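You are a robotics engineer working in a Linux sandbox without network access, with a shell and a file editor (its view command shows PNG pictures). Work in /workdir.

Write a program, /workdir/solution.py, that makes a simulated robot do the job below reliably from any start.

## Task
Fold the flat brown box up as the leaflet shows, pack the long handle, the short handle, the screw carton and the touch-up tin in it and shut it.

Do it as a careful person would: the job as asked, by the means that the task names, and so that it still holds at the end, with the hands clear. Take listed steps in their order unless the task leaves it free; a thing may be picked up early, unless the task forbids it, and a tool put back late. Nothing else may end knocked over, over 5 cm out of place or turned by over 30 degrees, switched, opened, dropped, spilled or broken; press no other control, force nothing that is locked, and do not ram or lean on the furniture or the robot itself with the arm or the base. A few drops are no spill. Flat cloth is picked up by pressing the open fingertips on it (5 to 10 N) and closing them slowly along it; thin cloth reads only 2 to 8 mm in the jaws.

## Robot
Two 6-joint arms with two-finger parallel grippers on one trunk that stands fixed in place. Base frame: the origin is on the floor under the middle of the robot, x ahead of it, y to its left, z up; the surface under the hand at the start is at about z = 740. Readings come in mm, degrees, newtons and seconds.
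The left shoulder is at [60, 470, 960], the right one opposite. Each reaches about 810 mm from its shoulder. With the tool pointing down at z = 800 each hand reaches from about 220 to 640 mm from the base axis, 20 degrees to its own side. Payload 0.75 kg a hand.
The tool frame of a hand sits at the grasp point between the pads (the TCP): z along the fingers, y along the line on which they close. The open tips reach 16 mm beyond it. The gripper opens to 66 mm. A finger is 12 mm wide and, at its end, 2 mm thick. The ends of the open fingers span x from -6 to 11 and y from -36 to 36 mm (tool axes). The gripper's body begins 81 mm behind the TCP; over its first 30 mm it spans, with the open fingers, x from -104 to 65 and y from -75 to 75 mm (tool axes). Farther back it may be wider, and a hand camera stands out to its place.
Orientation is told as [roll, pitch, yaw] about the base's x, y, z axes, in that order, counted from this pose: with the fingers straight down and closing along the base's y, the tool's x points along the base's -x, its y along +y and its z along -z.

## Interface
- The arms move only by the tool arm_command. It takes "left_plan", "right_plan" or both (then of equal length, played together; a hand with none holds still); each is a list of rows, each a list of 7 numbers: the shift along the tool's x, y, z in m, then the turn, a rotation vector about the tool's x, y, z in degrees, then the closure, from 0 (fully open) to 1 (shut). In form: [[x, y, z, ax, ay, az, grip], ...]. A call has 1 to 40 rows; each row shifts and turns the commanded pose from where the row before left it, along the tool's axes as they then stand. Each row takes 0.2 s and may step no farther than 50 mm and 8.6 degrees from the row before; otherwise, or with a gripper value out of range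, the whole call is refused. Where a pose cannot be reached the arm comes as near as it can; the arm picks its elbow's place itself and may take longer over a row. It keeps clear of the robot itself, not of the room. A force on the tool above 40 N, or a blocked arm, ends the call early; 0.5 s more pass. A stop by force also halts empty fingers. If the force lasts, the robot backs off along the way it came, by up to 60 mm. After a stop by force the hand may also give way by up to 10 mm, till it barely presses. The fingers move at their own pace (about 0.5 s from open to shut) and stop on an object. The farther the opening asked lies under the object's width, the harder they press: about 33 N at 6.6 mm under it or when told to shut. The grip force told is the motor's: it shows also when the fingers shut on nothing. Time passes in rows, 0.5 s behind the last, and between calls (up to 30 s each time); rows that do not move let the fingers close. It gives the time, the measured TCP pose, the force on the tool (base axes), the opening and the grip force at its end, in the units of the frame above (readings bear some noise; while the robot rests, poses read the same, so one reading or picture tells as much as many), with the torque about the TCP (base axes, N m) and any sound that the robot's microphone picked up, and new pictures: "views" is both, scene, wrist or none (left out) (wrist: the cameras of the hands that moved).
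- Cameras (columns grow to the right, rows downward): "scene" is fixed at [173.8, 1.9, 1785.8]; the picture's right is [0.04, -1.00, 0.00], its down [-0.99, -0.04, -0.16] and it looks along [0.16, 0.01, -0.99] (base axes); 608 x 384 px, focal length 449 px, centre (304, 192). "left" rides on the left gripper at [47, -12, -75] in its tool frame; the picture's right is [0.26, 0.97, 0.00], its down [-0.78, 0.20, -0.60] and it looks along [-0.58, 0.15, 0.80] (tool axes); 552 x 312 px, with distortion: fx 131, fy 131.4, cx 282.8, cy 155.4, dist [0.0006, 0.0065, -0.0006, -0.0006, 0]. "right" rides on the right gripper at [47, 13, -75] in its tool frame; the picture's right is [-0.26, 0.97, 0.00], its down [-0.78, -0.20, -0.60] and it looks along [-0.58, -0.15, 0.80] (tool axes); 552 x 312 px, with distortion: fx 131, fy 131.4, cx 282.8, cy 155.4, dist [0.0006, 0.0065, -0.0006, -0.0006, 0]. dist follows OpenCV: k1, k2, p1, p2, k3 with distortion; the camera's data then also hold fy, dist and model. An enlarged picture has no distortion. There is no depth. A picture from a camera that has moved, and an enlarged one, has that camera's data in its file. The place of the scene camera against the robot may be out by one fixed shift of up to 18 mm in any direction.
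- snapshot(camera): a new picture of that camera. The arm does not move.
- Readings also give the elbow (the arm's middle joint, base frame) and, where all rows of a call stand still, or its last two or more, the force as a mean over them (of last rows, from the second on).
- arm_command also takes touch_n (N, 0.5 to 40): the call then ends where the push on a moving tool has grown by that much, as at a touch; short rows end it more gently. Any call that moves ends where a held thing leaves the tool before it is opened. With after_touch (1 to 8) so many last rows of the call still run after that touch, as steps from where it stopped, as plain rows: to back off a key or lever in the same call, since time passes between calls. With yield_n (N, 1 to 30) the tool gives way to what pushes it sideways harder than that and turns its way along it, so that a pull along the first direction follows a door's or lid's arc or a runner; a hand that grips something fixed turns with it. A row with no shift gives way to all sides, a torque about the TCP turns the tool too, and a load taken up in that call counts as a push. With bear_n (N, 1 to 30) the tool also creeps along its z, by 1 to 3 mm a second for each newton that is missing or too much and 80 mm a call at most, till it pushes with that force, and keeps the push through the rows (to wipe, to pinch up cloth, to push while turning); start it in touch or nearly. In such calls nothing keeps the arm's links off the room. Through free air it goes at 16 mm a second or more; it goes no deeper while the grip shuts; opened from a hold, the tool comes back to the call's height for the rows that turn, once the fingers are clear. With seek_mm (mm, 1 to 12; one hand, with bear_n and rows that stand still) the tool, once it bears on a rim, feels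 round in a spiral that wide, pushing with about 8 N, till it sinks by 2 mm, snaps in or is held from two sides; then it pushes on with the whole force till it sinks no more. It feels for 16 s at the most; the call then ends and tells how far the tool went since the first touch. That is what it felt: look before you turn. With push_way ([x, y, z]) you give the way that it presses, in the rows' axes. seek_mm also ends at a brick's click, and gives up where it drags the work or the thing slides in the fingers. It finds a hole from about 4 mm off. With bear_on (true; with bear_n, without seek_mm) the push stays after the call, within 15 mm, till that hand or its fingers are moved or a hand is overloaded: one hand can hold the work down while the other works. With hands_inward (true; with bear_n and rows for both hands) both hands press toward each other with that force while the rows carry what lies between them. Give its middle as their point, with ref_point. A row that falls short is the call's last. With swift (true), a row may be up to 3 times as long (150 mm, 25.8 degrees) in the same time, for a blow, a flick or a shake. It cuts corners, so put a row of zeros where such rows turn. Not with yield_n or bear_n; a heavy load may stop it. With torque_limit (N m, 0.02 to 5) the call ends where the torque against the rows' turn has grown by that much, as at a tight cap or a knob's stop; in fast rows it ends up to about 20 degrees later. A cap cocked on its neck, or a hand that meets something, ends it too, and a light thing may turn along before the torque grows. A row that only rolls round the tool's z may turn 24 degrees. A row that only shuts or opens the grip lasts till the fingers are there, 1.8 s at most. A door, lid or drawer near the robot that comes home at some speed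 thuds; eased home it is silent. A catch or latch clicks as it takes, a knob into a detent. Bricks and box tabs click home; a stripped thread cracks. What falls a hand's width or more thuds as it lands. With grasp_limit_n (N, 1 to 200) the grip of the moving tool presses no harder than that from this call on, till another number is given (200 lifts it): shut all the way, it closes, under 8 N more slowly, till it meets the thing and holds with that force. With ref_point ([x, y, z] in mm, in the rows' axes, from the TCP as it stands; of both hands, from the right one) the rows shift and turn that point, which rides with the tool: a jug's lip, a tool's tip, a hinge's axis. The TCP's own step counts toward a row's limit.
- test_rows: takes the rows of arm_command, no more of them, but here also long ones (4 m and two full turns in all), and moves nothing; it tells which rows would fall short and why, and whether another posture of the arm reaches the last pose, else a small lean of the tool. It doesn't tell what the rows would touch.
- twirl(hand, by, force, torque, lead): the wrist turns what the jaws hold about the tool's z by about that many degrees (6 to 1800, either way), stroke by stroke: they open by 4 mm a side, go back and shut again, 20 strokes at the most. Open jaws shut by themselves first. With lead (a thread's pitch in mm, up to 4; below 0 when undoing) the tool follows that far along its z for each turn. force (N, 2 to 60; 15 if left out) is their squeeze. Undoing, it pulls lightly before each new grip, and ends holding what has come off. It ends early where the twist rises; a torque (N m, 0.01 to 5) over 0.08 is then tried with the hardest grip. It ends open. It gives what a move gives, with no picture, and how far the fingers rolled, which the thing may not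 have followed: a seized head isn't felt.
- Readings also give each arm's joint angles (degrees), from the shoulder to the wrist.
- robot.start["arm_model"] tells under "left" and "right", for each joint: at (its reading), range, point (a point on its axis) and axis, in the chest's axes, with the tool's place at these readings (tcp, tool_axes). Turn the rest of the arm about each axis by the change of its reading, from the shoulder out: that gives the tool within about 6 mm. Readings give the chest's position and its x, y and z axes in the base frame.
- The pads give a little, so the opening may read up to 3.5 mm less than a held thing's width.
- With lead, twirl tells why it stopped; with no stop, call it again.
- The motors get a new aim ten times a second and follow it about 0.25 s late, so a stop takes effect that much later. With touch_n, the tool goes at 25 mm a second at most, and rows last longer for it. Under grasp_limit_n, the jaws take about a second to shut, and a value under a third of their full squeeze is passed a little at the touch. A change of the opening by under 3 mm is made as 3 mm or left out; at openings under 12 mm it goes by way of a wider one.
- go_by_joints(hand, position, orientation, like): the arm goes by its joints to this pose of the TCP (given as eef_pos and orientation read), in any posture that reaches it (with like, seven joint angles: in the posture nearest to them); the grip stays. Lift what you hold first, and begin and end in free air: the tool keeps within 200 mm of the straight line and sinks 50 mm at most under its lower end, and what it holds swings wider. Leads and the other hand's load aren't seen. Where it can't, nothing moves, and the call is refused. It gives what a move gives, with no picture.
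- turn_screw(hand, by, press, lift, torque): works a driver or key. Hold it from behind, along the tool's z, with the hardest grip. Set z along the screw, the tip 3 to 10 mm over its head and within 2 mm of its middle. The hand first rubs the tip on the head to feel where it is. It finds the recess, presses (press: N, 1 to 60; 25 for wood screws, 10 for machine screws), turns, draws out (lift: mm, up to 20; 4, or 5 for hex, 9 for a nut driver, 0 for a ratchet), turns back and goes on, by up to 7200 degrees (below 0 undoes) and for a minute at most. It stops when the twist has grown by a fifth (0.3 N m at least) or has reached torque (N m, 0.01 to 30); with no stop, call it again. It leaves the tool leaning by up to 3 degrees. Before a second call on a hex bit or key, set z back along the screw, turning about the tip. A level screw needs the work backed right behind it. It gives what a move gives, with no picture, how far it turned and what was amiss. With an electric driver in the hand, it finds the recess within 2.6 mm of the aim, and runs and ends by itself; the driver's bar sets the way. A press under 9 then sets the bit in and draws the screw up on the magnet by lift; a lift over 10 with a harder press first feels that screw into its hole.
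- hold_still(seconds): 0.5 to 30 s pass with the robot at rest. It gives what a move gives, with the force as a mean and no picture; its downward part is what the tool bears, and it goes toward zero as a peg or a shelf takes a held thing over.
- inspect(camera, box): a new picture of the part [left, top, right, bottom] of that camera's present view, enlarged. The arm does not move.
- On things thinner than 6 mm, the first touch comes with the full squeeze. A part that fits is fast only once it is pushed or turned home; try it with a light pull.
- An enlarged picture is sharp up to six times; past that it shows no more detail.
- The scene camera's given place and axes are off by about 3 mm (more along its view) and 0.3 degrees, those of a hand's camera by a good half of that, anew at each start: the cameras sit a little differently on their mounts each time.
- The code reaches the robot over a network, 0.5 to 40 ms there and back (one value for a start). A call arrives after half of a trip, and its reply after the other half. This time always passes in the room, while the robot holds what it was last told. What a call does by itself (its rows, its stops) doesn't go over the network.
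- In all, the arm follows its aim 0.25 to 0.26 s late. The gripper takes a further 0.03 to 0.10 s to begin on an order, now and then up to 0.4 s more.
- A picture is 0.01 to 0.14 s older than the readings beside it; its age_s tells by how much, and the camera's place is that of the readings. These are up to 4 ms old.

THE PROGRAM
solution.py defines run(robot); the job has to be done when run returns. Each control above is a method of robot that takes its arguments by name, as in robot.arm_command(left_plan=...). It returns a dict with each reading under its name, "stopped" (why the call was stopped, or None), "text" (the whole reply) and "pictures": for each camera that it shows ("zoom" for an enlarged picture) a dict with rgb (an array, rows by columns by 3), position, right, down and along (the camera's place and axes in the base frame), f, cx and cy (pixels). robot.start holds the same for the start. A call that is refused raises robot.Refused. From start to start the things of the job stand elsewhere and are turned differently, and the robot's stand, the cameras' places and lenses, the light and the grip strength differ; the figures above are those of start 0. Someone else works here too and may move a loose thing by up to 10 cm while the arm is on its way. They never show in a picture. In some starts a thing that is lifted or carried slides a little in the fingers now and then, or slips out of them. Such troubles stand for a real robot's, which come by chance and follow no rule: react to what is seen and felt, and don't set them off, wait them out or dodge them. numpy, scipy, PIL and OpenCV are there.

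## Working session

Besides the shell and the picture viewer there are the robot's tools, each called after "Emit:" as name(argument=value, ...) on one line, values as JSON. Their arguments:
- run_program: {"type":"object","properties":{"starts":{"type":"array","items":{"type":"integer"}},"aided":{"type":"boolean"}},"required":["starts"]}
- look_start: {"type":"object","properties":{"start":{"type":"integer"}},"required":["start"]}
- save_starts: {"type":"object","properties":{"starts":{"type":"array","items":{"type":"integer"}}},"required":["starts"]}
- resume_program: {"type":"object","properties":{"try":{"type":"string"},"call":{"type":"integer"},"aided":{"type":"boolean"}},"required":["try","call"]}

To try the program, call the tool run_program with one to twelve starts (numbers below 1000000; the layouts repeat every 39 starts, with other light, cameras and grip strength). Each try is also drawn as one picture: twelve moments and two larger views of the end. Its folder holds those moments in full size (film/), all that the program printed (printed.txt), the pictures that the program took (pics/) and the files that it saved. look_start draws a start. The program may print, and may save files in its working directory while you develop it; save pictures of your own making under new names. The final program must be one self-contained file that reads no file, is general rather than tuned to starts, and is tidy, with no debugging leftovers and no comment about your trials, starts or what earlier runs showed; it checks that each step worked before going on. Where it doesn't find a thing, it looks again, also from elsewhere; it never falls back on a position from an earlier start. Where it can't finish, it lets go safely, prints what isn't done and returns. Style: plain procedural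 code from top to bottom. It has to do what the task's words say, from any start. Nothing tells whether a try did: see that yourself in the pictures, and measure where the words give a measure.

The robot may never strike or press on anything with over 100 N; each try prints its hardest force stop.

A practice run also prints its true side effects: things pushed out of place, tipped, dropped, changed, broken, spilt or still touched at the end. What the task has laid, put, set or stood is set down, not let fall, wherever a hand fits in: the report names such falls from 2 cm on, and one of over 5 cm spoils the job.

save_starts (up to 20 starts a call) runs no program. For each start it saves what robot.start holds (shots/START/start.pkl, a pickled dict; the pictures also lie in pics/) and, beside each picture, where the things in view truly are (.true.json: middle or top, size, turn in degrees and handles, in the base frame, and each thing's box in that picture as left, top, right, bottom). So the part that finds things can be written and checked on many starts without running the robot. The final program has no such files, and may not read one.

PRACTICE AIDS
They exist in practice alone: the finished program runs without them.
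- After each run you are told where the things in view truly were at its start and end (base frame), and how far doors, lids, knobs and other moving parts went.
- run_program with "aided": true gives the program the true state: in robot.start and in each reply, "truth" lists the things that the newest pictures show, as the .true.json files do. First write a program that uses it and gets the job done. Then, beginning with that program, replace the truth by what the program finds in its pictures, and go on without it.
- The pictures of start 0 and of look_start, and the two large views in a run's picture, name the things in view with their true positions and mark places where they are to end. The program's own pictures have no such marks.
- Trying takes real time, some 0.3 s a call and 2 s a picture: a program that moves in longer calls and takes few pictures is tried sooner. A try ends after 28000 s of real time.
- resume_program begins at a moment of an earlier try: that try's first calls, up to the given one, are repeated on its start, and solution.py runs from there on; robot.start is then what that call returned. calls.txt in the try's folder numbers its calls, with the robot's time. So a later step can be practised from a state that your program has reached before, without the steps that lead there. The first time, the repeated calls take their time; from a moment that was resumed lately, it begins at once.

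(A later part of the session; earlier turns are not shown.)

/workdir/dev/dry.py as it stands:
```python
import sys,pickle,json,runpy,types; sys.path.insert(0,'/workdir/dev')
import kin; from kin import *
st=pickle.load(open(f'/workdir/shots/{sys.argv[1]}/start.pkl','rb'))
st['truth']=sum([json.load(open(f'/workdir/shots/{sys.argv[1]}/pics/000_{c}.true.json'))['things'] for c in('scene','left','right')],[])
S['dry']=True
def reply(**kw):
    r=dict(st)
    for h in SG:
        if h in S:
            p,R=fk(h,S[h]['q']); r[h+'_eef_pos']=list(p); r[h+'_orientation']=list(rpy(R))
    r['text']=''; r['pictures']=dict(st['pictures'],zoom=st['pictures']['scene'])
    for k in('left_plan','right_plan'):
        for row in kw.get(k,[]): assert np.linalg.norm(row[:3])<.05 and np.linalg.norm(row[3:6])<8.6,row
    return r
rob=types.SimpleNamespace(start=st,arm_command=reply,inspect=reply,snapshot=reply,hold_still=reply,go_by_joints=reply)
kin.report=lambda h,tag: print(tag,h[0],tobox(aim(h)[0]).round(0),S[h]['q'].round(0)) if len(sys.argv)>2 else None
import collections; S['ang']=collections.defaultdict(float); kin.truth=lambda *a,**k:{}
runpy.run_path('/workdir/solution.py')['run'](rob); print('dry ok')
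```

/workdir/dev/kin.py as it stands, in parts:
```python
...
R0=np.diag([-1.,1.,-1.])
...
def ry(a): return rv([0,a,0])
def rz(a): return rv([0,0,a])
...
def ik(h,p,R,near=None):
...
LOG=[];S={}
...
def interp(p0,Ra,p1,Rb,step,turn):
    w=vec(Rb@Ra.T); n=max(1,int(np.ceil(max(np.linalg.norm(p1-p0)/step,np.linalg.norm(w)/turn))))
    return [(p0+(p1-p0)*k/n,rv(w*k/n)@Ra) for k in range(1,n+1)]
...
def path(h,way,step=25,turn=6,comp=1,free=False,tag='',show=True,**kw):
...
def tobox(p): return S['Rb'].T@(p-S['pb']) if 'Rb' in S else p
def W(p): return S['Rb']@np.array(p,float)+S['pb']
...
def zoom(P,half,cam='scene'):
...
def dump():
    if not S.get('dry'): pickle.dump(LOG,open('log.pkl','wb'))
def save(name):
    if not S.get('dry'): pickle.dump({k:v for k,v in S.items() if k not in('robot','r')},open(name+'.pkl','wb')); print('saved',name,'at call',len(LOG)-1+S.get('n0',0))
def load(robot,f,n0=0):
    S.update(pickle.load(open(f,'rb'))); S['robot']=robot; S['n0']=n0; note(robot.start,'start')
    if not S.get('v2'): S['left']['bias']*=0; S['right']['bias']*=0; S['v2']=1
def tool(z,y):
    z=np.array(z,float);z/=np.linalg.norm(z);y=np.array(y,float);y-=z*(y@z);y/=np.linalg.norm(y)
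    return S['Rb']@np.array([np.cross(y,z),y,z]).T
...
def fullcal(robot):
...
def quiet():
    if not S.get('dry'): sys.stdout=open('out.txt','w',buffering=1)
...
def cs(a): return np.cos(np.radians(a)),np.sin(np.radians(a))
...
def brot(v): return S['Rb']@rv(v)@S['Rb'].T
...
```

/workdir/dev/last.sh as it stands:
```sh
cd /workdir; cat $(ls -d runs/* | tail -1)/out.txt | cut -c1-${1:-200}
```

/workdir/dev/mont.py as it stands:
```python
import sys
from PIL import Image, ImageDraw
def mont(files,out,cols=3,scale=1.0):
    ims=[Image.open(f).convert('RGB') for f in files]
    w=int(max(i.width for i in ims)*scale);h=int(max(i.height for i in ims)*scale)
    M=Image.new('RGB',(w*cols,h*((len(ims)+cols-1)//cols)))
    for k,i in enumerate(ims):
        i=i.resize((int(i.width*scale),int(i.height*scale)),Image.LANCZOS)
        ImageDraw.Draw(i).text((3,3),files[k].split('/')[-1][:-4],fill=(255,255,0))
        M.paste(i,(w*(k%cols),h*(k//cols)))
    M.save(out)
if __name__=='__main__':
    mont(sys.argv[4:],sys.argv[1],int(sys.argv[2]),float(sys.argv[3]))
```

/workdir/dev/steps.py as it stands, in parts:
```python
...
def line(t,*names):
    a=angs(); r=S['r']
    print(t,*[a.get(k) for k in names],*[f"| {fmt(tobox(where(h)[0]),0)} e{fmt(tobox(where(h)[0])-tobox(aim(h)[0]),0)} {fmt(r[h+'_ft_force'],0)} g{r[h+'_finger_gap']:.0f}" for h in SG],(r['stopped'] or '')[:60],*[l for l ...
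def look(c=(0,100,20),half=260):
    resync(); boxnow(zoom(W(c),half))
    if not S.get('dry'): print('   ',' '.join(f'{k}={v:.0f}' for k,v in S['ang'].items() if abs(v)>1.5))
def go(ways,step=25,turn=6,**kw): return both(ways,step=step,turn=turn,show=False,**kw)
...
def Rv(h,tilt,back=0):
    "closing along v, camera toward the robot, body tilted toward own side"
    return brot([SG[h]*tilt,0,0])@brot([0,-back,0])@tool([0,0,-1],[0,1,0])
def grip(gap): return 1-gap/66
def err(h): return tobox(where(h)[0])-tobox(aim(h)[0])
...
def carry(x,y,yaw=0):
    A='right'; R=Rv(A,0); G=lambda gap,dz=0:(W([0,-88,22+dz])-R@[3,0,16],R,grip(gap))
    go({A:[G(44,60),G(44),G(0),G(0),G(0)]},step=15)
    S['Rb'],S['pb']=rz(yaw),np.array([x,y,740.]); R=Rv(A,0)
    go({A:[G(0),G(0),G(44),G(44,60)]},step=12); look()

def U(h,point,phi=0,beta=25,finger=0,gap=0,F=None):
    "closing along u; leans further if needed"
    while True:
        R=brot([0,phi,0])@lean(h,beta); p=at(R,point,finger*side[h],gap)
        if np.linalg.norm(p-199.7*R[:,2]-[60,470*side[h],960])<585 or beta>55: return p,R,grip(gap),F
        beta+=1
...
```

```bash
sh /workdir/dev/last.sh 200 | grep -v "sideL=8"
```

```text
grip -0.0 1.4 0.0 1.4 | [-109 223 21] e[-1 0 1] [-0 2 23] g0 | [102 18 36] e[1 -3 -2] [2 1 2] g2 
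up 38.8 1.4 9.1 -5.9 | [-112 223 25] e[-5 -0 1] [-0 -5 7] g0 | [-4 15 184] e[6 -6 -8] [9 8 -6] g3 
   box [388.1 -51.1 740. ] -0.0 res 0.8
in 17.4 0.0 0.0 -0.0 | [105 201 21] e[-0 1 1] [-1 1 29] g0 | [-107 199 21] e[-4 -1 -1] [-9 -17 4] g65 
40 n=8 e=-0.9 33.5 0.0 0.0 -0.0 | [105 202 21] e[-0 1 1] [5 5 30] g0 | [-94 196 31] e[1 -3 -4] [-13 -9 -2] g66 
65 n=7 e=-0.7 60.4 0.0 0.0 -0.0 | [105 202 21] e[-0 1 1] [2 3 30] g0 | [-81 197 44] e[1 -3 0] [-17 -19 5] g66 
100 n=7 e=-7.9 107.1 0.0 0.0 -0.0 | [105 201 22] e[-0 1 1] [0 3 28] g0 | [-54 195 46] e[8 -4 -2] [-9 -8 2] g66 
140 n=3 e=2.8 123.8 0.0 0.0 -0.0 | [105 201 21] e[-0 1 0] [-8 4 26] g0 | [-54 200 47] e[-4 0 0] [4 15 1] g66 
178 n=5 e=-0.4 172.0 0.0 0.0 -0.0 | [106 201 21] e[0 1 0] [-6 5 28] g0 | [-46 199 33] e[-1 -0 -0] [-4 -11 10] g64 
flat 172.0 0.0 0.0 -0.0 | [106 201 21] e[0 1 0] [-7 4 28] g0 | [-46 199 32] e[-1 -0 -1] [0 -1 19] g64 
rel 98.4 0.0 0.0 -0.0 | [106 201 21] e[0 1 0] [-8 5 28] g0 | [-69 197 43] e[-0 -2 -3] [-0 0 3] g65 
   box [388.6 -51.4 740. ] -0.89 res 0.8
saved wing-1 at call 128
grip 98.3 0.0 0.0 -0.0 | [107 224 21] e[-1 1 0] [-9 4 20] g0 | [-102 19 38] e[-0 -2 0] [1 3 4] g2 
up 98.3 46.0 7.2 -5.3 | [108 224 23] e[1 1 -1] [7 -5 9] g0 | [6 21 184] e[-4 1 -7] [-18 -13 -5] g3 
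   box [388.4 -52.  740. ] -0.68 res 0.8
in 92.0 20.3 0.0 -0.0 | [106 200 23] e[2 -0 1] [9 -4 -3] g66 | [-96 194 27] e[1 -5 -7] [-2 -10 13] g2 
40 n=8 e=0.9 93.2 40.9 0.0 -0.0 | [95 199 35] e[1 -2 1] [16 -4 -4] g66 | [-95 194 27] e[1 -5 -7] [-7 -0 12] g2 
65 n=9 e=2.0 93.4 63.4 0.0 -0.0 | [83 199 45] e[2 -1 1] [15 -3 -1] g66 | [-95 194 27] e[1 -5 -7] [-10 -8 11] g2 
100 n=10 e=-4.3 93.9 111.6 0.1 -0.1 | [57 196 45] e[-4 -4 -3] [-1 4 3] g66 | [-95 194 27] e[2 -5 -7] [-10 -6 10] g2 
140 n=7 e=-5.1 93.1 153.3 0.0 -0.0 | [49 198 41] e[-2 -2 -5] [-3 1 5] g66 | [-95 195 27] e[1 -5 -6] [-8 -15 12] g2 
178 n=4 e=2.2 92.7 172.0 0.0 -0.0 | [47 199 35] e[2 -2 2] [1 0 12] g66 | [-95 195 27] e[1 -5 -7] [5 3 14] g2 
flat 92.4 172.0 0.0 -0.0 | [48 199 35] e[3 -2 2] [1 -1 20] g65 | [-95 195 27] e[1 -5 -7] [4 3 14] g2 
rel 92.4 98.9 0.0 -0.0 | [68 200 43] e[-0 -1 -3] [9 -4 -5] g66 | [-96 195 27] e[1 -5 -7] [4 -0 16] g2 
   box [392.3 -51.6 740. ] -1.22 res 1.0
saved wing1 at call 145
```

```bash
cd /workdir
cat >> dev/steps.py <<'E'
def V(h,point,tilt=0,finger=0,gap=0,F=None,back=0):
    "closing along v; tilt>0: body toward +v"
    R=brot([-tilt,0,0])@brot([0,-back,0])@tool([0,0,-1],[0,1,0])
    return W(point)-R@[3,finger*gap/2,16],R,grip(gap),F
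def flap():
    A,B='left','right'; names=('flap','lid','back','wingL','wingR')
    def G(th,gap=0,dz=0,F=None):
        c,k=cs(th); return V(B,[0,-93+5*c-20*k,5*k+20*c+dz],-th,0,gap,F)
    def K(th,a,gap=0,out=0,F=None):
        c,k=cs(th*.92); ca,ka=cs(a); r=11+out
        return V(A,[0,-93+404.7*c+r*ca,404.7*k+1.5+r*ka],90-a,0,gap,F)
    go({B:[G(0,44,70),G(0,44),G(0),G(0)]},step=15)
    go({A:[(W([0,330,200]),Rv(A,30),0),K(16,30,66,60)],B:[G(8),G(16)]},step=20); line('tilt',*names); zoom(W([0,200,60]),260)
    go({A:[K(16,30,66),K(16,30,66),K(16,30),K(16,30),K(16,30)]},step=10); line('grip',*names)
    Ts=np.linspace(16,0,7)[1:]
    go({A:[K(t,75-t*45/16) for t in Ts],B:[G(t) for t in Ts]},step=10); line('down',*names)
    go({A:[K(0,a,F=[0,0,-3]) for a in (85,95,105,105,105)]}); line('up',*names)
    def T(a,du=0,dz=0,n=0):
        L=39;c,k=cs(a); o=np.interp(a,[18,45,90],[8,8,12]); r=L-o
        p=[311.7+L*c+1.5*k,L*k+1.5-1.5*c-o] if a<90 else [311.7+r*c+1.5*k,r*k+1.5-1.5*c]
        c,k=cs(max(a-90,0))
        return V(A,[0,p[0]+du,max(p[1],5)+dz],np.interp(a,[90,150],[0,20]),1,66,[0,-n*c,-n*k-3*c*(n>0)])
    go({A:[K(0,95,66,4),T(60,6)],B:[G(0,F=[0,0,-8])]*2},step=8); line('open',*names)
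    n=5
    for b0,a in ((60,100),(100,140),(140,178)):
        c,k=cs(max(a-90,0)); As=np.linspace(b0,a,6)
        go({A:[T(b,n=n) for b in As],B:[G(0,F=[0,.8*n*cs(max(b-90,0))[0],-8]) for b in As]},step=4)
        e=err(A)@[0,c,k]; line(f'{a} n={n:.0f} e={e:.1f}',*names); n=np.clip(n+.6*e,3,14)
    go({A:[T(180,n=10)]*30,B:[G(0,F=[0,0,-4])]*30}); line('flat',*names)
    go({A:[T(b) for b in np.linspace(165,90,6)],B:[G(0)]*6},step=8); line('rel',*names)
    go({A:[T(90,15),T(90,15,60)],B:[G(0,44),G(0,44,70)]},step=10)
    look()
E
cat > solution.py <<'E'
import sys; sys.path.insert(0,'/workdir/dev')
from steps import *
def run(robot):
    quiet()
    if S.get('dry'): fullcal(robot); carry(390,-50)
    else: load(robot,'/workdir/runs/049_start3/wing1.pkl',145)
    go({'right':[V('right',[0,-60,100],-10,0,44)]})
    flap(); save('flap')
    dump()
E
python3 dev/dry.py 3 | tail -1
```

```text
dry ok
```

Emit:
resume_program(try="049_start3", call=145, aided=true)

```text
start 3: the program ran to its end; ended at 436 s after 15 calls; force stops 0; side effects: none; picture: runs/050_start3/film.png
truly, at the start (base frame, mm): flat brown box middle [390.0, 8.0, 741.0], turned -2.0 degrees; long handle middle [390.0, -291.0, 748.0], turned 86.0 degrees; flat brown box inside top [390.0, 10.0, 743.0], turned -2.0 degrees; short handle middle [464.0, -269.0, 748.0], turned -97.0 degrees; screw carton middle [571.0, -197.0, 750.0], turned -23.0 degrees; touch-up tin middle [543.0, -325.0, 751.0], turned 74.0 degrees; flat brown box left side middle [264.0, 12.0, 741.0], turned to 0.0 degrees (shut 90.0, open 0.0); flat brown box left front ear middle [260.0, -105.0, 741.0], turned to -0.0 degrees (shut 90.0, open 0.0); flat brown box left back ear middle [268.0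, 127.0, 741.0], turned to 0.0 degrees (shut 90.0, open 0.0); flat brown box front wall middle [386.0, -108.0, 741.0], turned to -0.0 degrees (shut 90.0, open 0.0); flat brown box wall top middle [385.0, -135.0, 741.0], turned to -0.0 degrees (shut 90.0, open 0.0); flat brown box back wall middle [393.0, 124.0, 741.0], turned to -0.0 degrees (shut 90.0, open 0.0); flat brown box inner wall middle [384.0, -162.0, 741.0], turned to 0.0 degrees (shut 90.0, open 0.0); flat brown box right side middle [515.0, 4.0, 741.0], turned to 0.0 degrees (shut 90.0, open 0.0); flat brown box left lid wing middle [281.0, 241.0, 741.0], turned to 0.0 degrees (shut 90.0, open 0.0); flat brown box right front ear middle [511.0, -113.0, 741.0], turned to -0.0 degrees (shut 90.0, open 0.0)
truly, at the end (base frame, mm): flat brown box middle [395.0, -54.0, 742.0], turned -1.0 degrees; long handle middle [390.0, -291.0, 748.0], turned 86.0 degrees; flat brown box inside top [395.0, -52.0, 743.0], turned -1.0 degrees; short handle middle [464.0, -269.0, 748.0], turned -97.0 degrees; screw carton middle [571.0, -197.0, 750.0], turned -23.0 degrees; touch-up tin middle [543.0, -325.0, 751.0], turned 74.0 degrees; flat brown box wall top middle [393.0, -143.0, 790.0], turned to 76.2 degrees (shut 90.0, open 0.0); flat brown box inner wall middle [393.0, -139.0, 768.0], turned to 102.7 degrees (shut 90.0, open 0.0); flat brown box front wall middle [393.0, -146.0, 766.0], turned to 89.6 degrees (shut 90.0, open 0.0); flat brown box lid flap middle [402.0, 254.0, 761.0], turned to 102.1 degrees (shut 90.0, open 0.0); flat brown box left front ear middle [320.0, -141.0, 766.0], turned to 89.6 degrees (shut 90.0, open 0.0); flat brown box lid middle [400.0, 172.0, 741.0], turned to 0.0 degrees (shut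 90.0, open 0.0); flat brown box right lid wing middle [495.0, 173.0, 760.0], turned to 98.3 degrees (shut 90.0, open 0.0); flat brown box left lid wing middle [304.0, 178.0, 760.0], turned to 92.4 degrees (shut 90.0, open 0.0); flat brown box left side middle [293.0, -52.0, 766.0], turned to 89.4 degrees (shut 90.0, open 0.0); flat brown box right side middle [497.0, -57.0, 766.0], turned to 89.3 degrees (shut 90.0, open 0.0)
truly, parts that move: flat brown box left side turns from 90 (shut) to 0 (open) degrees: 0 at the start, 0 to 89.4 on the way, 89.4 at the end; flat brown box left front ear turns from 90 (shut) to 0 (open) degrees: -0 at the start, -0 to 90 on the way, 89.6 at the end; flat brown box left back ear turns from 90 (shut) to 0 (open) degrees: 0 at the start, 0 to 81.3 on the way, 81.3 at the end; flat brown box front wall turns from 90 (shut) to 0 (open) degrees: -0 at the start, -0 to 90.4 on the way, 89.6 at the end; flat brown box wall top turns from 90 (shut) to 0 (open) degrees: -0 at the start, -0 to 80.7 on the way, 76.2 at the end; flat brown box back wall turns from 90 (shut) to 0 (open) degrees: -0 at the start, -5.9 to 1.7 on the way, -0 at the end; flat brown box inner wall turns from 90 (shut) to 0 (open) degrees: 0 at the start, 0 to 102.9 on the way, 102.7 at the end; flat brown box right side turns from 90 (shut) to 0 (open) degrees: 0 at the start, 0 to 90.5 on the way, 89.3 at the end
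```

```bash
sh /workdir/dev/last.sh 200
```

```text
tilt 0.3 -0.7 -0.0 92.4 98.3 | [5 374 148] e[2 0 -0] [1 0 2] g66 | [2 -100 37] e[-1 -2 1] [8 7 -5] g8 
grip 13.2 1.0 -0.0 92.4 98.3 | [4 320 115] e[1 -1 -3] [0 0 3] g2 | [2 -101 37] e[-1 -3 1] [6 5 -5] g8 
down 68.0 0.0 -0.0 92.4 98.3 | [5 319 29] e[2 0 1] [-6 6 8] g3 | [2 -90 37] e[-1 -2 1] [-6 -9 3] g8 
up 101.4 -0.0 -0.0 92.4 98.3 | [6 303 30] e[3 -2 3] [-3 4 9] g3 | [2 -90 37] e[-1 -2 1] [-7 -9 2] g8 
open 50.0 0.0 -0.0 92.4 98.3 | [3 306 40] e[0 0 -2] [7 -5 -4] g66 | [2 -91 36] e[-1 -3 -0] [-1 -3 12] g8 
100 n=5 e=-1.1 96.3 -0.0 -0.0 92.4 98.3 | [1 276 40] e[-2 -0 -6] [7 -1 -0] g66 | [2 -90 36] e[-1 -2 -0] [-1 -10 11] g8 
140 n=4 e=-2.6 141.3 -0.0 -0.0 92.4 98.3 | [1 266 40] e[-2 1 -5] [5 -1 1] g66 | [2 -90 36] e[-1 -2 -0] [1 -2 15] g8 
178 n=3 e=1.2 172.0 0.0 -0.0 92.4 98.3 | [4 261 32] e[1 2 1] [-10 11 16] g66 | [3 -91 36] e[-0 -3 -0] [4 3 17] g8 
flat 172.0 -0.0 -0.0 92.4 98.3 | [4 261 33] e[1 2 1] [-7 9 27] g66 | [3 -91 36] e[-0 -3 -0] [1 1 2] g8 
rel 102.4 -0.0 -0.0 92.4 98.3 | [4 279 44] e[1 -1 -1] [-6 5 2] g66 | [4 -90 37] e[1 -2 1] [1 3 -4] g8 
   box [394.8 -53.8 740. ] -1.32 res 1.1
    sideL=89 sideR=89 bearR=81 bearL=81 fearL=90 fearR=90 front=90 wingR=98 wingL=92 top=76 inner=103 flap=102
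saved flap at call 160
```

```bash
cd /workdir
python3 - <<'E'
import json
for t in json.load(open('shots/3/pics/000_scene.true.json'))['things']:
    if t['name'].startswith('flat brown box ') and 'inside' not in t['name']: continue
    print(t)
E
ls runs/050_start3/pics runs/050_start3/film
```

```text
{'name': 'flat brown box', 'centre': [390.0, 8.0, 741.0], 'size': [203.0, 183.0, 3.0], 'yaw': -2.0, 'tilt': 0, 'foot_top_z': [740.0, 743.0], 'box': [231, 166, 328, 265]}
{'name': 'long handle', 'centre': [390.0, -291.0, 748.0], 'size': [144.0, 40.0, 16.0], 'yaw': 86.0, 'tilt': 0, 'foot_top_z': [740.0, 756.0], 'box': [354, 245, 413, 289]}
{'name': 'flat brown box inside', 'top': [390.0, 10.0, 743.0], 'size': [176.0, 146.0], 'yaw': -2.0}
{'name': 'short handle', 'centre': [464.0, -269.0, 748.0], 'size': [96.0, 40.0, 16.0], 'yaw': -97.0, 'tilt': 0, 'foot_top_z': [740.0, 756.0], 'box': [368, 220, 408, 254]}
{'name': 'screw carton', 'centre': [571.0, -197.0, 750.0], 'size': [56.0, 34.0, 20.0], 'yaw': -23.0, 'tilt': 0, 'foot_top_z': [740.0, 760.0], 'box': [368, 177, 393, 201]}
{'name': 'touch-up tin', 'centre': [543.0, -325.0, 751.0], 'size': [36.0, 36.0, 22.0], 'yaw': 74.0, 'tilt': 0, 'foot_top_z': [740.0, 762.0], 'box': [413, 212, 428, 228]}
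runs/050_start3/film:
00_298s.png
01_314s.png
02_314s.png
03_333s.png
04_352s.png
05_352s.png
06_372s.png
07_372s.png
08_392s.png
09_415s.png
10_415s.png
11_436s.png

runs/050_start3/pics:
189_zoom.json
189_zoom.png
193_zoom.json
193_zoom.png
205_zoom.json
205_zoom.png
```

View /workdir/runs/050_start3/pics/205_zoom.png

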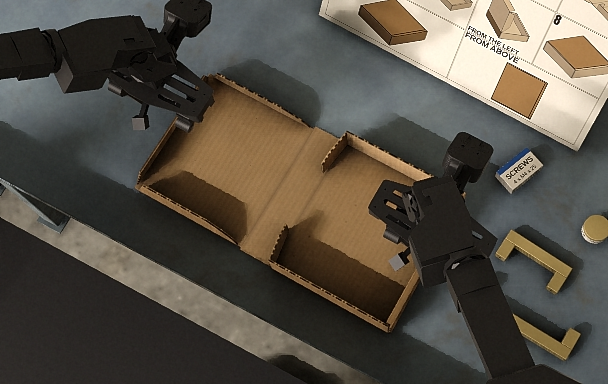

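View /workdir/runs/050_start3/film.png

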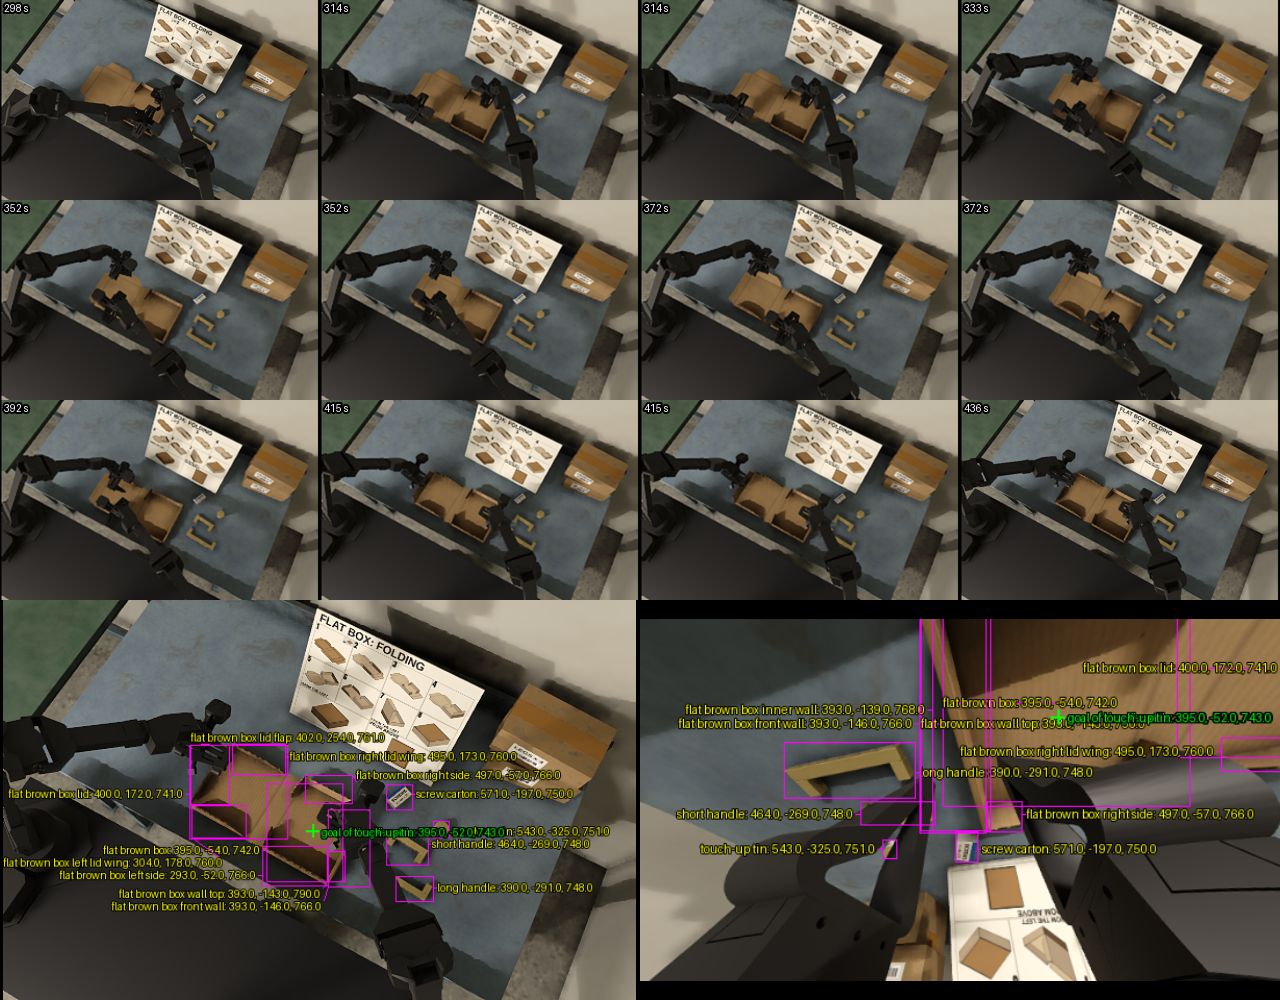

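```bash
cd /workdir; python3 - <<'E'
import json,numpy as np
for i in range(39):
    T={}
    for c in('scene','left','right'):
        for t in json.load(open(f'shots/{i}/pics/000_{c}.true.json'))['things']: T[t['name']]=t
    b=T.get('flat brown box',{'centre':[0,0,0],'yaw':0})
    s=f"{i:2d} box {b['centre'][0]:.0f},{b['centre'][1]:.0f},{b['yaw']:.0f} |"
    for n in('long handle','short handle','screw carton','touch-up tin'):
        t=T.get(n)
        s+=f" {t['centre'][0]:.0f},{t['centre'][1]:.0f},{t['yaw']:.0f}({np.hypot(t['centre'][0]-60,t['centre'][1]+470):.0f})" if t else ' -'
    print(s)
E
```

```text
 0 box 444,77,-7 | 564,-198,90(573) 334,-157,-140(416) 468,-229,77(474) 293,-296,133(291)
 1 box 360,67,13 | 377,-172,-3(435) 263,-312,-173(257) 566,-366,166(517) 467,-242,-77(467)
 2 box 300,78,-3 | 261,-157,-3(372) 400,-165,141(457) 312,-252,0(333) 495,-288,-70(472)
 3 box 390,8,-2 | 390,-291,86(375) 464,-269,-97(451) 571,-197,-23(579) 543,-325,74(504)
 4 box 359,158,-4 | 402,-208,-148(431) 524,-124,98(579) 255,-253,111(292) 391,-83,-168(509)
 5 box 387,150,-11 | 363,-80,174(494) 400,-178,-88(448) 573,-2,-25(694) 546,-143,180(586)
 6 box 332,63,15 | 454,-336,-175(416) 312,-359,129(275) 452,-228,65(461) 385,-239,27(399)
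 7 box 451,159,31 | 353,-78,16(489) 385,-224,-72(408) 520,-193,-7(537) 473,-95,-73(558)
 8 box 405,210,26 | 368,-108,-139(475) 391,-306,-168(369) 545,-50,141(642) 659,-137,-151(685)
 9 box 471,275,35 | 373,-47,-12(526) 352,-220,117(384) 547,-28,-130(658) 628,-207,72(626)
10 box 279,131,-20 | 227,-133,15(376) 375,-159,99(443) 520,-169,-21(550) 371,-315,135(347)
11 box 447,151,-12 | 404,-164,-57(460) 523,-286,-79(498) 547,-118,-30(601) 406,-336,-86(371)
12 box 357,78,32 | 277,-213,-4(336) 391,-339,-123(356) 396,-239,-4(408) 445,-438,127(386)
13 box 319,203,32 | 278,-63,15(462) 230,-184,162(333) 414,-130,3(491) 430,-223,43(445)
14 box 427,132,13 | 391,-121,-158(481) 552,-302,86(520) 518,-125,33(573) 609,-47,-70(693)
15 box 307,169,1 | 398,-191,-33(438) 254,-271,-153(278) 509,-343,12(467) 358,-287,38(350)
16 box 434,152,-10 | 465,-144,-118(520) 222,-222,-90(296) 366,-347,-125(330) 563,-167,94(587)
17 box 486,228,14 | 484,-58,147(591) 324,-216,-40(366) 550,-249,-170(538) 423,-240,-53(430)
18 box 304,153,-11 | 267,-125,8(402) 291,-326,33(272) 489,-243,50(485) 490,-171,-97(524)
19 box 360,66,-2 | 601,-190,-168(609) 395,-193,-166(435) 295,-248,-154(323) 477,-105,5(554)
20 box 440,95,10 | 456,-206,-5(476) 382,-304,21(362) 636,-275,71(608) 528,-325,-154(490)
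21 box 433,96,-2 | 468,-127,0(533) 387,-237,69(402) 608,-85,-164(670) 466,-256,-13(459)
22 box 398,112,-11 | 334,-201,12(384) 373,-352,112(335) 521,-135,172(570) 475,-231,43(479)
23 box 442,151,-22 | 467,-86,-171(560) 529,-191,-172(546) 611,-114,158(656) 436,-319,-120(405)
24 box 407,173,22 | 417,-127,146(495) 409,-273,8(401) 264,-201,20(338) 541,-144,104(581)
25 box 417,227,-16 | 321,-147,75(415) 445,-88,-141(542) 577,-134,-175(617) 428,-287,18(411)
26 box 256,125,-2 | 452,-326,-159(418) 360,-191,-96(410) 224,-145,-151(364) 263,-356,106(233)
27 box 371,148,7 | 557,-127,176(604) 368,-127,27(461) 304,-224,141(346) 507,-63,-155(605)
28 box 407,261,27 | 375,-19,-51(550) 509,-121,19(569) 258,-82,-16(436) 359,-249,127(372)
29 box 333,310,-17 | 246,-39,-84(469) 522,-10,49(652) 363,-202,-46(405) 405,20,-82(599)
30 box 293,48,15 | 273,-244,-29(311) 238,-406,-68(189) 538,-191,-106(553) 426,-278,77(413)
31 box 311,235,0 | 474,-26,-2(607) 582,-174,-110(600) 405,-183,180(449) 296,-71,44(464)
32 box 392,114,11 | 288,-247,5(319) 437,-276,-146(424) 235,-69,-8(438) 401,-180,54(448)
33 box 372,190,-1 | 292,-52,-8(478) 396,-272,91(390) 415,-87,-157(522) 397,-165,79(455)
34 box 430,191,3 | 283,-91,146(440) 290,-247,153(320) 411,-183,-161(453) 527,-86,66(605)
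35 box 387,274,16 | 433,-22,-10(583) 459,-157,136(507) 573,-108,-60(628) 263,-241,63(306)
36 box 401,183,26 | 570,-100,102(630) 486,-240,43(484) 338,-80,-175(479) 300,-140,-8(408)
37 box 263,191,-2 | 477,-99,52(558) 260,-181,-6(351) 340,-263,165(348) 266,-91,162(431)
38 box 378,200,14 | 440,-78,-163(546) 301,-162,-171(391) 603,-135,-174(638) 421,-178,112(464)
```

```bash
cd /workdir; cat >> dev/steps.py <<'E'
def item(name):
    for i in range(len(LOG)-1,-1,-1):
        for t in LOG[i][1].get('truth',[]):
            if t['name']==name: return np.array(t['centre'][:2]),t['yaw']
    return np.array([400,-250.]),0
def over_item(xy,yaw,z,gap,sg,a=0):
    R=rz(yaw+90-90*sg)@ry(a)@R0
    return np.r_[xy,740+z]-R@[3,0,16],R,grip(gap)
def pack():
    A='right'; go({'left':[V('left',[-40,330,200],10)]}); look((0,-150,0),300)
    todo=[(n,*item(n),w,off,F,slot) for n,w,off,F,slot in (('long handle',14,13,25,(0,55,0)),('short handle',14,13,25,(-38,3,0)),('touch-up tin',36,0,15,(55,3,0)),('screw carton',34,0,10,(0,-43,0)))]
    yb=vec(S['Rb'])[2]
    for n,xy,yaw,w,off,F,(u,v,t) in todo:
        if 'tin' in n: yaw=90
        xy=xy+off*np.array([-cs(yaw)[1],cs(yaw)[0]])
        best=[]
        for sg in (1,-1):
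            for flip in (1,-1):
                y2=yb+t+90-90*flip+90*('tin' in n); p2=W([u,v+off*flip,0])[:2]
                q1,q2=ik(A,*over_item(xy,yaw,4,0,sg)[:2]),ik(A,*over_item(p2,y2,60,0,sg)[:2])
                best.append((max(abs(q1[5]),abs(q2[5])),sg,y2,p2))
        _,sg,y2,p2=min(best,key=lambda b:b[0])
        P=lambda z,gap:over_item(xy,yaw,z,gap,sg); Q=lambda z,gap:over_item(p2,y2,z,gap,sg)
        go({A:[P(80,w+22),P(30,w+22)]},turn=8); go({A:[P(4,w+22),P(4,w+22)]},step=8)
        go({A:[P(4,0)]*7},grasp_limit_n=F); line(n)
        go({A:[P(75,0),Q(75,0),Q(25,0)]},step=20); line('over')
        go({A:[Q(7,0),Q(7,0)]},step=5); line('down')
        go({A:[Q(7,w+8)]*3+[Q(80,w+8)]},step=15)
    go({A:[V(A,[0,-100,110],-10,0,44)]},grasp_limit_n=200,turn=8); look()
    for n,*_ in todo: xy,yaw=item(n); print(n,tobox(np.r_[xy,740])[:2].round(),yaw)
def shut():
    A,B='left','right'; names=('back','lid','flap','wingL','wingR','top')
    def G(gap=0,dz=0,F=None,dv=0): return V(B,[0,-88+dv,22+dz],0,0,gap,F)
    def lidpt(b,l,d,h):
        (cb,sb),(c,s)=cs(b),cs(b+l); return 91.5+48*cb+d*c-h*s,1.5+48*sb+d*s+h*c
    def Wg(t,gap=0,out=0):
        return U(A,[-95,*lidpt(t*.75,t*.25,95,18+out)],5,25-t*.7,gap=gap)
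    go({A:[Wg(0,40,70),Wg(0,40),Wg(0,40)],B:[G(44,60),G(44),G(0)]},step=15)
    go({A:[Wg(0)]*6,B:[G(0,0,[0,0,-6])]*6},grasp_limit_n=15); line('grip',*names)
    go({A:[Wg(t) for t in [*np.linspace(0,78,14)[1:],*[78]*5]]},step=12); line('up',*names)
    go({A:[Wg(t) for t in (65,50,38)]+[Wg(36,30)]*2+[Wg(36,30,60)]},step=12,grasp_limit_n=200); line('rel',*names); zoom(W([0,100,60]),260)
    def L(t,h=-1.5,d=148,F=None):
        b=np.interp(t,[0,110,168,180],[0,84,84,90]); return V(A,[0,*lidpt(b,t-b,d,h)],np.interp(t,[20,90,180],[76,42,30]),0,0,F)
    go({A:[V(A,[0,340,220],30),L(22,-12,230),L(22,-12)]},step=20); line('under',*names)
    for a,b in ((25,60),(60,90),(90,125)):
        go({A:[L(t) for t in np.linspace(a,b,6)]},step=10); line(b,*names)
    go({B:[G(40),G(40),G(40,45),V(B,[0,-160,90],-20,0,40)]},step=15); line('free',*names); save('lid')
    for a,b in ((125,150),(150,162),(162,170),(170,180)):
        go({A:[L(t) for t in np.linspace(a,b,5)]},step=6); line(b,*names)
    for F in (8,16): go({A:[L(180,F=[0,0,-F])]*5}); line(F,*names)
    go({A:[L(180),L(180,-15)]},step=5); line('off',*names)
    go({A:[L(180,-80)]}); look()
E
cat > solution.py <<'E'
import sys; sys.path.insert(0,'/workdir/dev')
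from steps import *
def run(robot):
    quiet()
    if S.get('dry'): fullcal(robot); carry(390,-50)
    else: load(robot,'/workdir/runs/050_start3/flap.pkl',160)
    pack(); save('pack')
    shut()
    dump()
E
python3 dev/dry.py 3 | tail -1
```

```text
dry ok
```

Emit:
resume_program(try="050_start3", call=160, aided=true)

```text
start 3: the program ran to its end; ended at 561 s after 47 calls; force stops 0; side effects: order box lid is still touched; picture: runs/051_start3/film.png
truly, at the start (base frame, mm): flat brown box middle [390.0, 8.0, 741.0], turned -2.0 degrees; long handle middle [390.0, -291.0, 748.0], turned 86.0 degrees; flat brown box inside top [390.0, 10.0, 743.0], turned -2.0 degrees; short handle middle [464.0, -269.0, 748.0], turned -97.0 degrees; screw carton middle [571.0, -197.0, 750.0], turned -23.0 degrees; touch-up tin middle [543.0, -325.0, 751.0], turned 74.0 degrees; flat brown box left side middle [264.0, 12.0, 741.0], turned to 0.0 degrees (shut 90.0, open 0.0); flat brown box left front ear middle [260.0, -105.0, 741.0], turned to -0.0 degrees (shut 90.0, open 0.0); flat brown box left back ear middle [268.0, 127.0, 741.0], turned to 0.0 degrees (shut 90.0, open 0.0); flat brown box front wall middle [386.0, -108.0, 741.0], turned to -0.0 degrees (shut 90.0, open 0.0); flat brown box wall top middle [385.0, -135.0, 741.0], turned to -0.0 degrees (shut 90.0, open 0.0); flat brown box back wall middle [393.0, 124.0, 741.0], turned to -0.0 degrees (shut 90.0, open 0.0); flat brown box inner wall middle [384.0, -162.0, 741.0], turned to 0.0 degrees (shut 90.0, open 0.0); flat brown box right side middle [515.0, 4.0, 741.0], turned to 0.0 degrees (shut 90.0, open 0.0); flat brown box left lid wing middle [281.0, 241.0, 741.0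], turned to 0.0 degrees (shut 90.0, open 0.0); flat brown box right front ear middle [511.0, -113.0, 741.0], turned to -0.0 degrees (shut 90.0, open 0.0)
truly, at the end (base frame, mm): flat brown box middle [394.0, -56.0, 741.0], turned -1.0 degrees; long handle middle [394.0, -3.0, 751.0], turned -1.0 degrees; flat brown box inside top [394.0, -55.0, 743.0], turned -1.0 degrees; short handle middle [355.0, -53.0, 751.0], turned -179.0 degrees; screw carton middle [392.0, -101.0, 753.0], turned -1.0 degrees; touch-up tin middle [445.0, -52.0, 754.0], turned 72.0 degrees; flat brown box lid flap middle [392.0, -143.0, 801.0], turned to -69.0 degrees (shut 90.0, open 0.0); flat brown box wall top middle [391.0, -145.0, 790.0], turned to 75.0 degrees (shut 90.0, open 0.0); flat brown box lid middle [394.0, -49.0, 786.0], turned to 94.8 degrees (shut 90.0, open 0.0); flat brown box front wall middle [391.0, -148.0, 766.0], turned to 89.5 degrees (shut 90.0, open 0.0); flat brown box inner wall middle [392.0, -141.0, 768.0], turned to 103.9 degrees (shut 90.0, open 0.0); flat brown box right lid wing middle [488.0, -54.0, 767.0], turned to 97.8 degrees (shut 90.0, open 0.0); flat brown box left lid wing middle [297.0, -49.0, 767.0], turned to 91.4 degrees (shut 90.0, open 0.0); flat brown box left side middle [292.0, -54.0, 766.0], turned to 89.7 degrees (shut 90.0, open 0.0); flat brown box right side middle [495.0, -59.0, 766.0], turned to 89.7 degrees (shut 90.0, open 0.0); flat brown box back wall middle [396.0, 36.0, 766.0], turned to 87.5 degrees (shut 90.0, open 0.0)
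truly, parts that move: flat brown box left side turns from 90 (shut) to 0 (open) degrees: 0 at the start, 0 to 89.7 on the way, 89.7 at the end; flat brown box left front ear turns from 90 (shut) to 0 (open) degrees: -0 at the start, -0 to -0 on the way, -0 at the end; flat brown box left back ear turns from 90 (shut) to 0 (open) degrees: 0 at the start, 0 to 90.1 on the way, 90.1 at the end; flat brown box front wall turns from 90 (shut) to 0 (open) degrees: -0 at the start, -0 to 90.4 on the way, 89.5 at the end; flat brown box wall top turns from 90 (shut) to 0 (open) degrees: -0 at the start, -0 to 79 on the way, 75 at the end; flat brown box back wall turns from 90 (shut) to 0 (open) degrees: -0 at the start, -0 to 90.5 on the way, 87.5 at the end; flat brown box inner wall turns from 90 (shut) to 0 (open) degrees: 0 at the start, 0 to 104 on the way, 103.9 at the end; flat brown box right side turns from 90 (shut) to 0 (open) degrees: 0 at the start, 0 to 89.7 on the way, 89.7 at the end
```

```bash
sh /workdir/dev/last.sh 200
```

```text
   box [394.9 -53.9 740. ] -1.34 res 1.1
    sideL=89 sideR=89 bearR=81 bearL=81 fearL=90 fearR=90 front=90 wingR=98 wingL=92 top=76 inner=103 flap=102
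long handle | [-37 332 215] e[-0 -1 -1] [4 -1 -1] g0 | [-12 -236 23] e[-0 -2 3] [3 3 6] g16 
over | [-37 332 215] e[-0 -1 -0] [4 -1 -2] g0 | [1 64 34] e[-2 -4 -7] [1 0 -1] g16 
down | [-38 332 215] e[-1 -1 -1] [4 -2 -1] g0 | [2 66 26] e[-1 -2 3] [-2 -5 10] g16 
short handle | [-38 332 216] e[-1 -0 0] [2 -2 -1] g0 | [87 -214 22] e[-0 -2 2] [-1 1 6] g16 
over | [-38 332 216] e[-1 -0 1] [1 -2 -1] g0 | [-37 -12 39] e[-2 -2 -2] [2 2 1] g16 
down | [-38 332 216] e[-1 -0 1] [3 -1 -1] g0 | [-37 -12 25] e[-2 -2 2] [2 -0 7] g16 
touch-up tin | [-38 332 217] e[-1 -1 1] [2 -0 -1] g0 | [153 -268 21] e[-2 -3 1] [-1 -0 4] g34 
over | [-38 332 218] e[-1 -1 2] [1 -1 -0] g0 | [53 4 41] e[-2 -2 -0] [3 4 3] g34 
down | [-38 332 218] e[-1 -1 2] [1 -1 -1] g0 | [53 4 23] e[-2 -2 0] [-0 -2 7] g34 
screw carton | [-38 332 218] e[-1 -1 2] [2 0 -0] g0 | [180 -143 16] e[-2 -3 -4] [-16 -8 2] g33 
over | [-38 332 218] e[-1 -1 2] [2 0 -1] g0 | [1 -44 42] e[-2 -1 1] [2 2 3] g33 
down | [-38 332 218] e[-1 -1 3] [1 -1 -1] g0 | [1 -44 23] e[-2 -1 0] [1 2 2] g33 
   box [394.4 -55.  740. ] -1.63 res 0.8
    sideL=89 sideR=89 bearR=81 bearL=81 fearL=90 fearR=90 front=90 wingR=98 wingL=92 top=76 inner=103 flap=102
long handle [-2. 53.] -1.0
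short handle [-38.   2.] -179.0
touch-up tin [50.  5.] 72.0
screw carton [ -1. -45.] -1.0
saved pack at call 188
grip 0.1 -0.1 102.0 94.1 98.3 76.3 | [-95 235 34] e[-1 1 -3] [1 -1 1] g2 | [1 -89 38] e[-2 -1 0] [-2 -3 11] g9 
up 64.9 4.5 102.0 91.0 98.3 76.3 | [-92 114 150] e[1 1 -4] [-8 16 -2] g3 | [1 -89 38] e[-2 -1 0] [-2 -3 12] g9 
rel 18.8 -1.3 102.0 93.2 98.3 76.3 | [-94 161 159] e[-0 -1 1] [-4 6 -1] g30 | [1 -89 38] e[-2 -1 0] [-2 -2 13] g9 
under 20.1 -1.1 102.0 93.2 98.3 76.3 | [6 295 62] e[3 1 -2] [-6 1 5] g0 | [1 -89 38] e[-2 -1 0] [0 -1 13] g9 
60 52.1 5.7 102.0 93.2 98.3 76.3 | [5 214 169] e[2 0 -4] [0 1 -5] g0 | [1 -89 38] e[-2 -1 0] [1 -1 13] g9 
90 77.6 9.3 102.0 93.2 98.3 76.3 | [4 122 203] e[1 1 -3] [-7 6 -1] g0 | [1 -89 38] e[-2 -1 0] [0 -0 13] g9 
125 90.5 32.7 102.0 93.2 98.3 76.3 | [4 24 182] e[1 1 -2] [-7 9 0] g0 | [1 -89 38] e[-2 -1 -0] [-0 -1 14] g9 
free 90.5 32.9 82.9 93.2 98.3 75.0 | [4 23 181] e[1 0 -3] [-7 7 1] g0 | [4 -165 108] e[1 0 3] [10 4 -2] g40 
saved lid at call 198
150 90.5 58.7 82.9 93.2 98.3 75.0 | [3 -21 137] e[-0 1 -1] [-7 11 2] g0 | [4 -166 108] e[1 -1 3] [6 3 -3] g40 
162 90.5 72.0 82.9 93.2 98.2 75.0 | [2 -35 108] e[-1 0 -2] [-7 11 3] g0 | [3 -166 108] e[0 -1 3] [6 3 -2] g40 
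170 90.5 79.7 71.6 93.2 98.2 75.0 | [3 -42 90] e[0 -0 0] [-8 12 3] g0 | [3 -166 109] e[0 -1 4] [6 3 -4] g40 
180 90.5 86.7 30.4 93.2 98.2 75.0 | [5 -49 74] e[2 -1 9] [-7 13 9] g0 | [3 -166 109] e[0 -1 4] [3 3 -2] g40 
8 90.5 87.8 10.2 93.2 98.2 75.0 | [5 -50 71] e[2 -1 7] [1 2 18] g0 | [3 -166 109] e[0 -1 4] [4 2 -3] g40 
16 87.5 95.0 -71.1 91.4 98.1 75.0 | [5 -47 61] e[2 1 -4] [-4 7 22] g0 | [3 -166 109] e[0 -1 4] [4 2 -3] g40 
off 87.5 94.9 -69.8 91.4 97.9 75.0 | [1 -48 73] e[-2 0 -5] [1 -0 -4] g0 | [3 -167 109] e[0 -1 4] [4 1 -3] g40 
   box [393.7 -56.5 740. ] -1.45 res 0.6
    sideL=90 sideR=90 bearR=90 bearL=90 back=88 fearL=90 fearR=90 front=90 wingR=98 wingL=91 top=75 lid=95 inner=104 flap=-69
```

```bash
cd /workdir; ls runs/051_start3/pics | tail -4; python3 dev/mont.py /tmp/m.png 2 1 runs/051_start3/film/11_*.png $(ls runs/051_start3/pics/*zoom.png | tail -1)
```

```text
244_zoom.json
244_zoom.png
259_zoom.json
259_zoom.png
```

View /tmp/m.png

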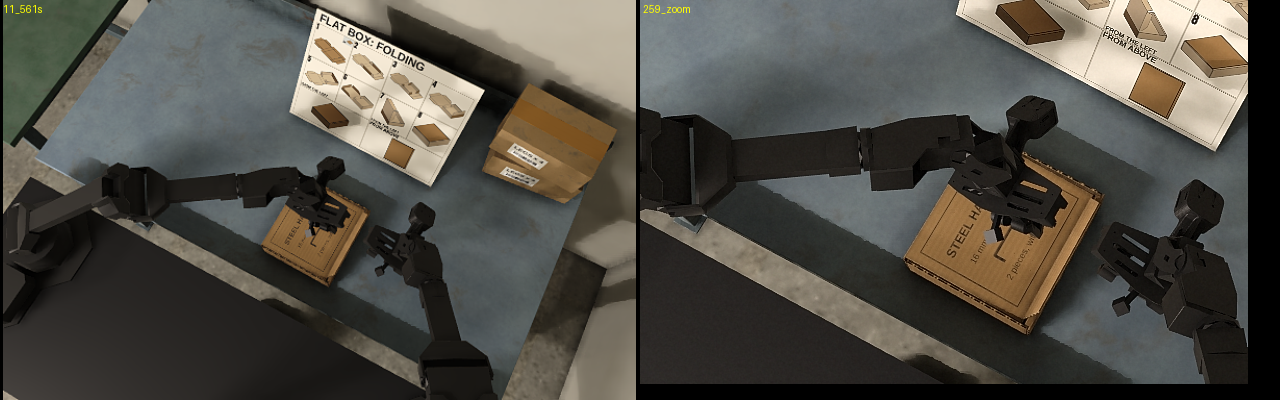

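```bash
cd /workdir; python3 - <<'E'
s=open('dev/steps.py').read()
s=s.replace('''    for a,b in ((25,60),(60,90),(90,125)):''','''    for a,b in ((25,60),(60,95)):''')
s=s.replace('''G(40,45),V(B,[0,-160,90],-20,0,40)]},step=15)''','''G(40,40),V(B,[0,-130,70],-25,0,40),V(B,[0,-104,12],-35),V(B,[0,-97,12],-35)]},step=15)''')
s=s.replace("((125,150),(150,162),(162,170),(170,180))","((95,130),(130,155),(155,165),(165,172),(172,180))")
s=s.replace("go({A:[L(180,-80)]}); look()","go({A:[L(180,-80),V(A,[-40,250,200],10)],B:[V(B,[0,-110,70],-25),V(B,[0,-200,150],-10)]}); look()")
s+='''
def seat():
    B='right'; names=('top','inner','front','lid','back','flap'); P=lambda dz,F=0:U(B,[0,-89,52+dz],0,4,F=[0,0,-F])
    go({B:[P(50),P(6)]},turn=8)
    for F in (0,12,18,24):
        r=go({B:[P(0,F)]*5},step=3); line(F,*names)
        if r['stopped']: break
    go({B:[P(0),P(60)]},step=15); line('off',*names)
'''
open('dev/steps.py','w').write(s)
E
cat > solution.py <<'E'
import sys; sys.path.insert(0,'/workdir/dev')
from steps import *
def run(robot):
    quiet()
    if S.get('dry'): fullcal(robot); carry(390,-50)
    else: load(robot,'/workdir/runs/051_start3/pack.pkl',188)
    seat(); shut(); seat()
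    robot.hold_still(seconds=20); look()
    dump()
E
python3 dev/dry.py 3 | tail -1
```

```text
dry ok
```

Emit:
resume_program(try="051_start3", call=188, aided=true)

```text
start 3: the program ran to its end; ended at 610 s after 33 calls; force stops 0; side effects: none; picture: runs/052_start3/film.png
truly, at the start (base frame, mm): flat brown box middle [390.0, 8.0, 741.0], turned -2.0 degrees; long handle middle [390.0, -291.0, 748.0], turned 86.0 degrees; flat brown box inside top [390.0, 10.0, 743.0], turned -2.0 degrees; short handle middle [464.0, -269.0, 748.0], turned -97.0 degrees; screw carton middle [571.0, -197.0, 750.0], turned -23.0 degrees; touch-up tin middle [543.0, -325.0, 751.0], turned 74.0 degrees; flat brown box left side middle [264.0, 12.0, 741.0], turned to 0.0 degrees (shut 90.0, open 0.0); flat brown box left front ear middle [260.0, -105.0, 741.0], turned to -0.0 degrees (shut 90.0, open 0.0); flat brown box left back ear middle [268.0, 127.0, 741.0], turned to 0.0 degrees (shut 90.0, open 0.0); flat brown box front wall middle [386.0, -108.0, 741.0], turned to -0.0 degrees (shut 90.0, open 0.0); flat brown box wall top middle [385.0, -135.0, 741.0], turned to -0.0 degrees (shut 90.0, open 0.0); flat brown box back wall middle [393.0, 124.0, 741.0], turned to -0.0 degrees (shut 90.0, open 0.0); flat brown box inner wall middle [384.0, -162.0, 741.0], turned to 0.0 degrees (shut 90.0, open 0.0); flat brown box right side middle [515.0, 4.0, 741.0], turned to 0.0 degrees (shut 90.0, open 0.0); flat brown box left lid wing middle [281.0, 241.0, 741.0], turned to 0.0 degrees (shut 90.0, open 0.0); flat brown box right front ear middle [511.0, -113.0, 741.0], turned to -0.0 degrees (shut 90.0, open 0.0)
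truly, at the end (base frame, mm): flat brown box middle [394.0, -56.0, 741.0], turned -1.0 degrees; long handle middle [394.0, -4.0, 751.0], turned -1.0 degrees; flat brown box inside top [394.0, -55.0, 743.0], turned -1.0 degrees; short handle middle [355.0, -54.0, 751.0], turned -179.0 degrees; screw carton middle [392.0, -101.0, 753.0], turned -1.0 degrees; touch-up tin middle [445.0, -52.0, 754.0], turned 73.0 degrees; flat brown box wall top middle [392.0, -145.0, 790.0], turned to 86.3 degrees (shut 90.0, open 0.0); flat brown box inner wall middle [392.0, -141.0, 766.0], turned to 92.8 degrees (shut 90.0, open 0.0); flat brown box front wall middle [392.0, -148.0, 766.0], turned to 89.4 degrees (shut 90.0, open 0.0); flat brown box lid flap middle [395.0, -5.0, 935.0], turned to 101.8 degrees (shut 90.0, open 0.0); flat brown box left side middle [292.0, -54.0, 766.0], turned to 89.4 degrees (shut 90.0, open 0.0); flat brown box right side middle [496.0, -59.0, 766.0], turned to 89.4 degrees (shut 90.0, open 0.0); flat brown box lid middle [396.0, 38.0, 862.0], turned to 54.8 degrees (shut 90.0, open 0.0); flat brown box left lid wing middle [300.0, 22.0, 860.0], turned to 93.0 degrees (shut 90.0, open 0.0); flat brown box right lid wing middle [490.0, 18.0, 860.0], turned to 98.2 degrees (shut 90.0, open 0.0); flat brown box left back ear middle [321.0, 35.0, 766.0], turned to 87.4 degrees (shut 90.0, open 0.0)
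truly, parts that move: flat brown box left side turns from 90 (shut) to 0 (open) degrees: 0 at the start, 0 to 89.4 on the way, 89.4 at the end; flat brown box left front ear turns from 90 (shut) to 0 (open) degrees: -0 at the start, -0 to -0 on the way, -0 at the end; flat brown box left back ear turns from 90 (shut) to 0 (open) degrees: 0 at the start, 0 to 87.5 on the way, 87.4 at the end; flat brown box front wall turns from 90 (shut) to 0 (open) degrees: -0 at the start, -0 to 90.2 on the way, 89.4 at the end; flat brown box wall top turns from 90 (shut) to 0 (open) degrees: -0 at the start, -0 to 86.3 on the way, 86.3 at the end; flat brown box back wall turns from 90 (shut) to 0 (open) degrees: -0 at the start, -0 to 90.6 on the way, 52.6 at the end; flat brown box inner wall turns from 90 (shut) to 0 (open) degrees: 0 at the start, 0 to 102.7 on the way, 92.8 at the end; flat brown box right side turns from 90 (shut) to 0 (open) degrees: 0 at the start, 0 to 89.4 on the way, 89.4 at the end
```

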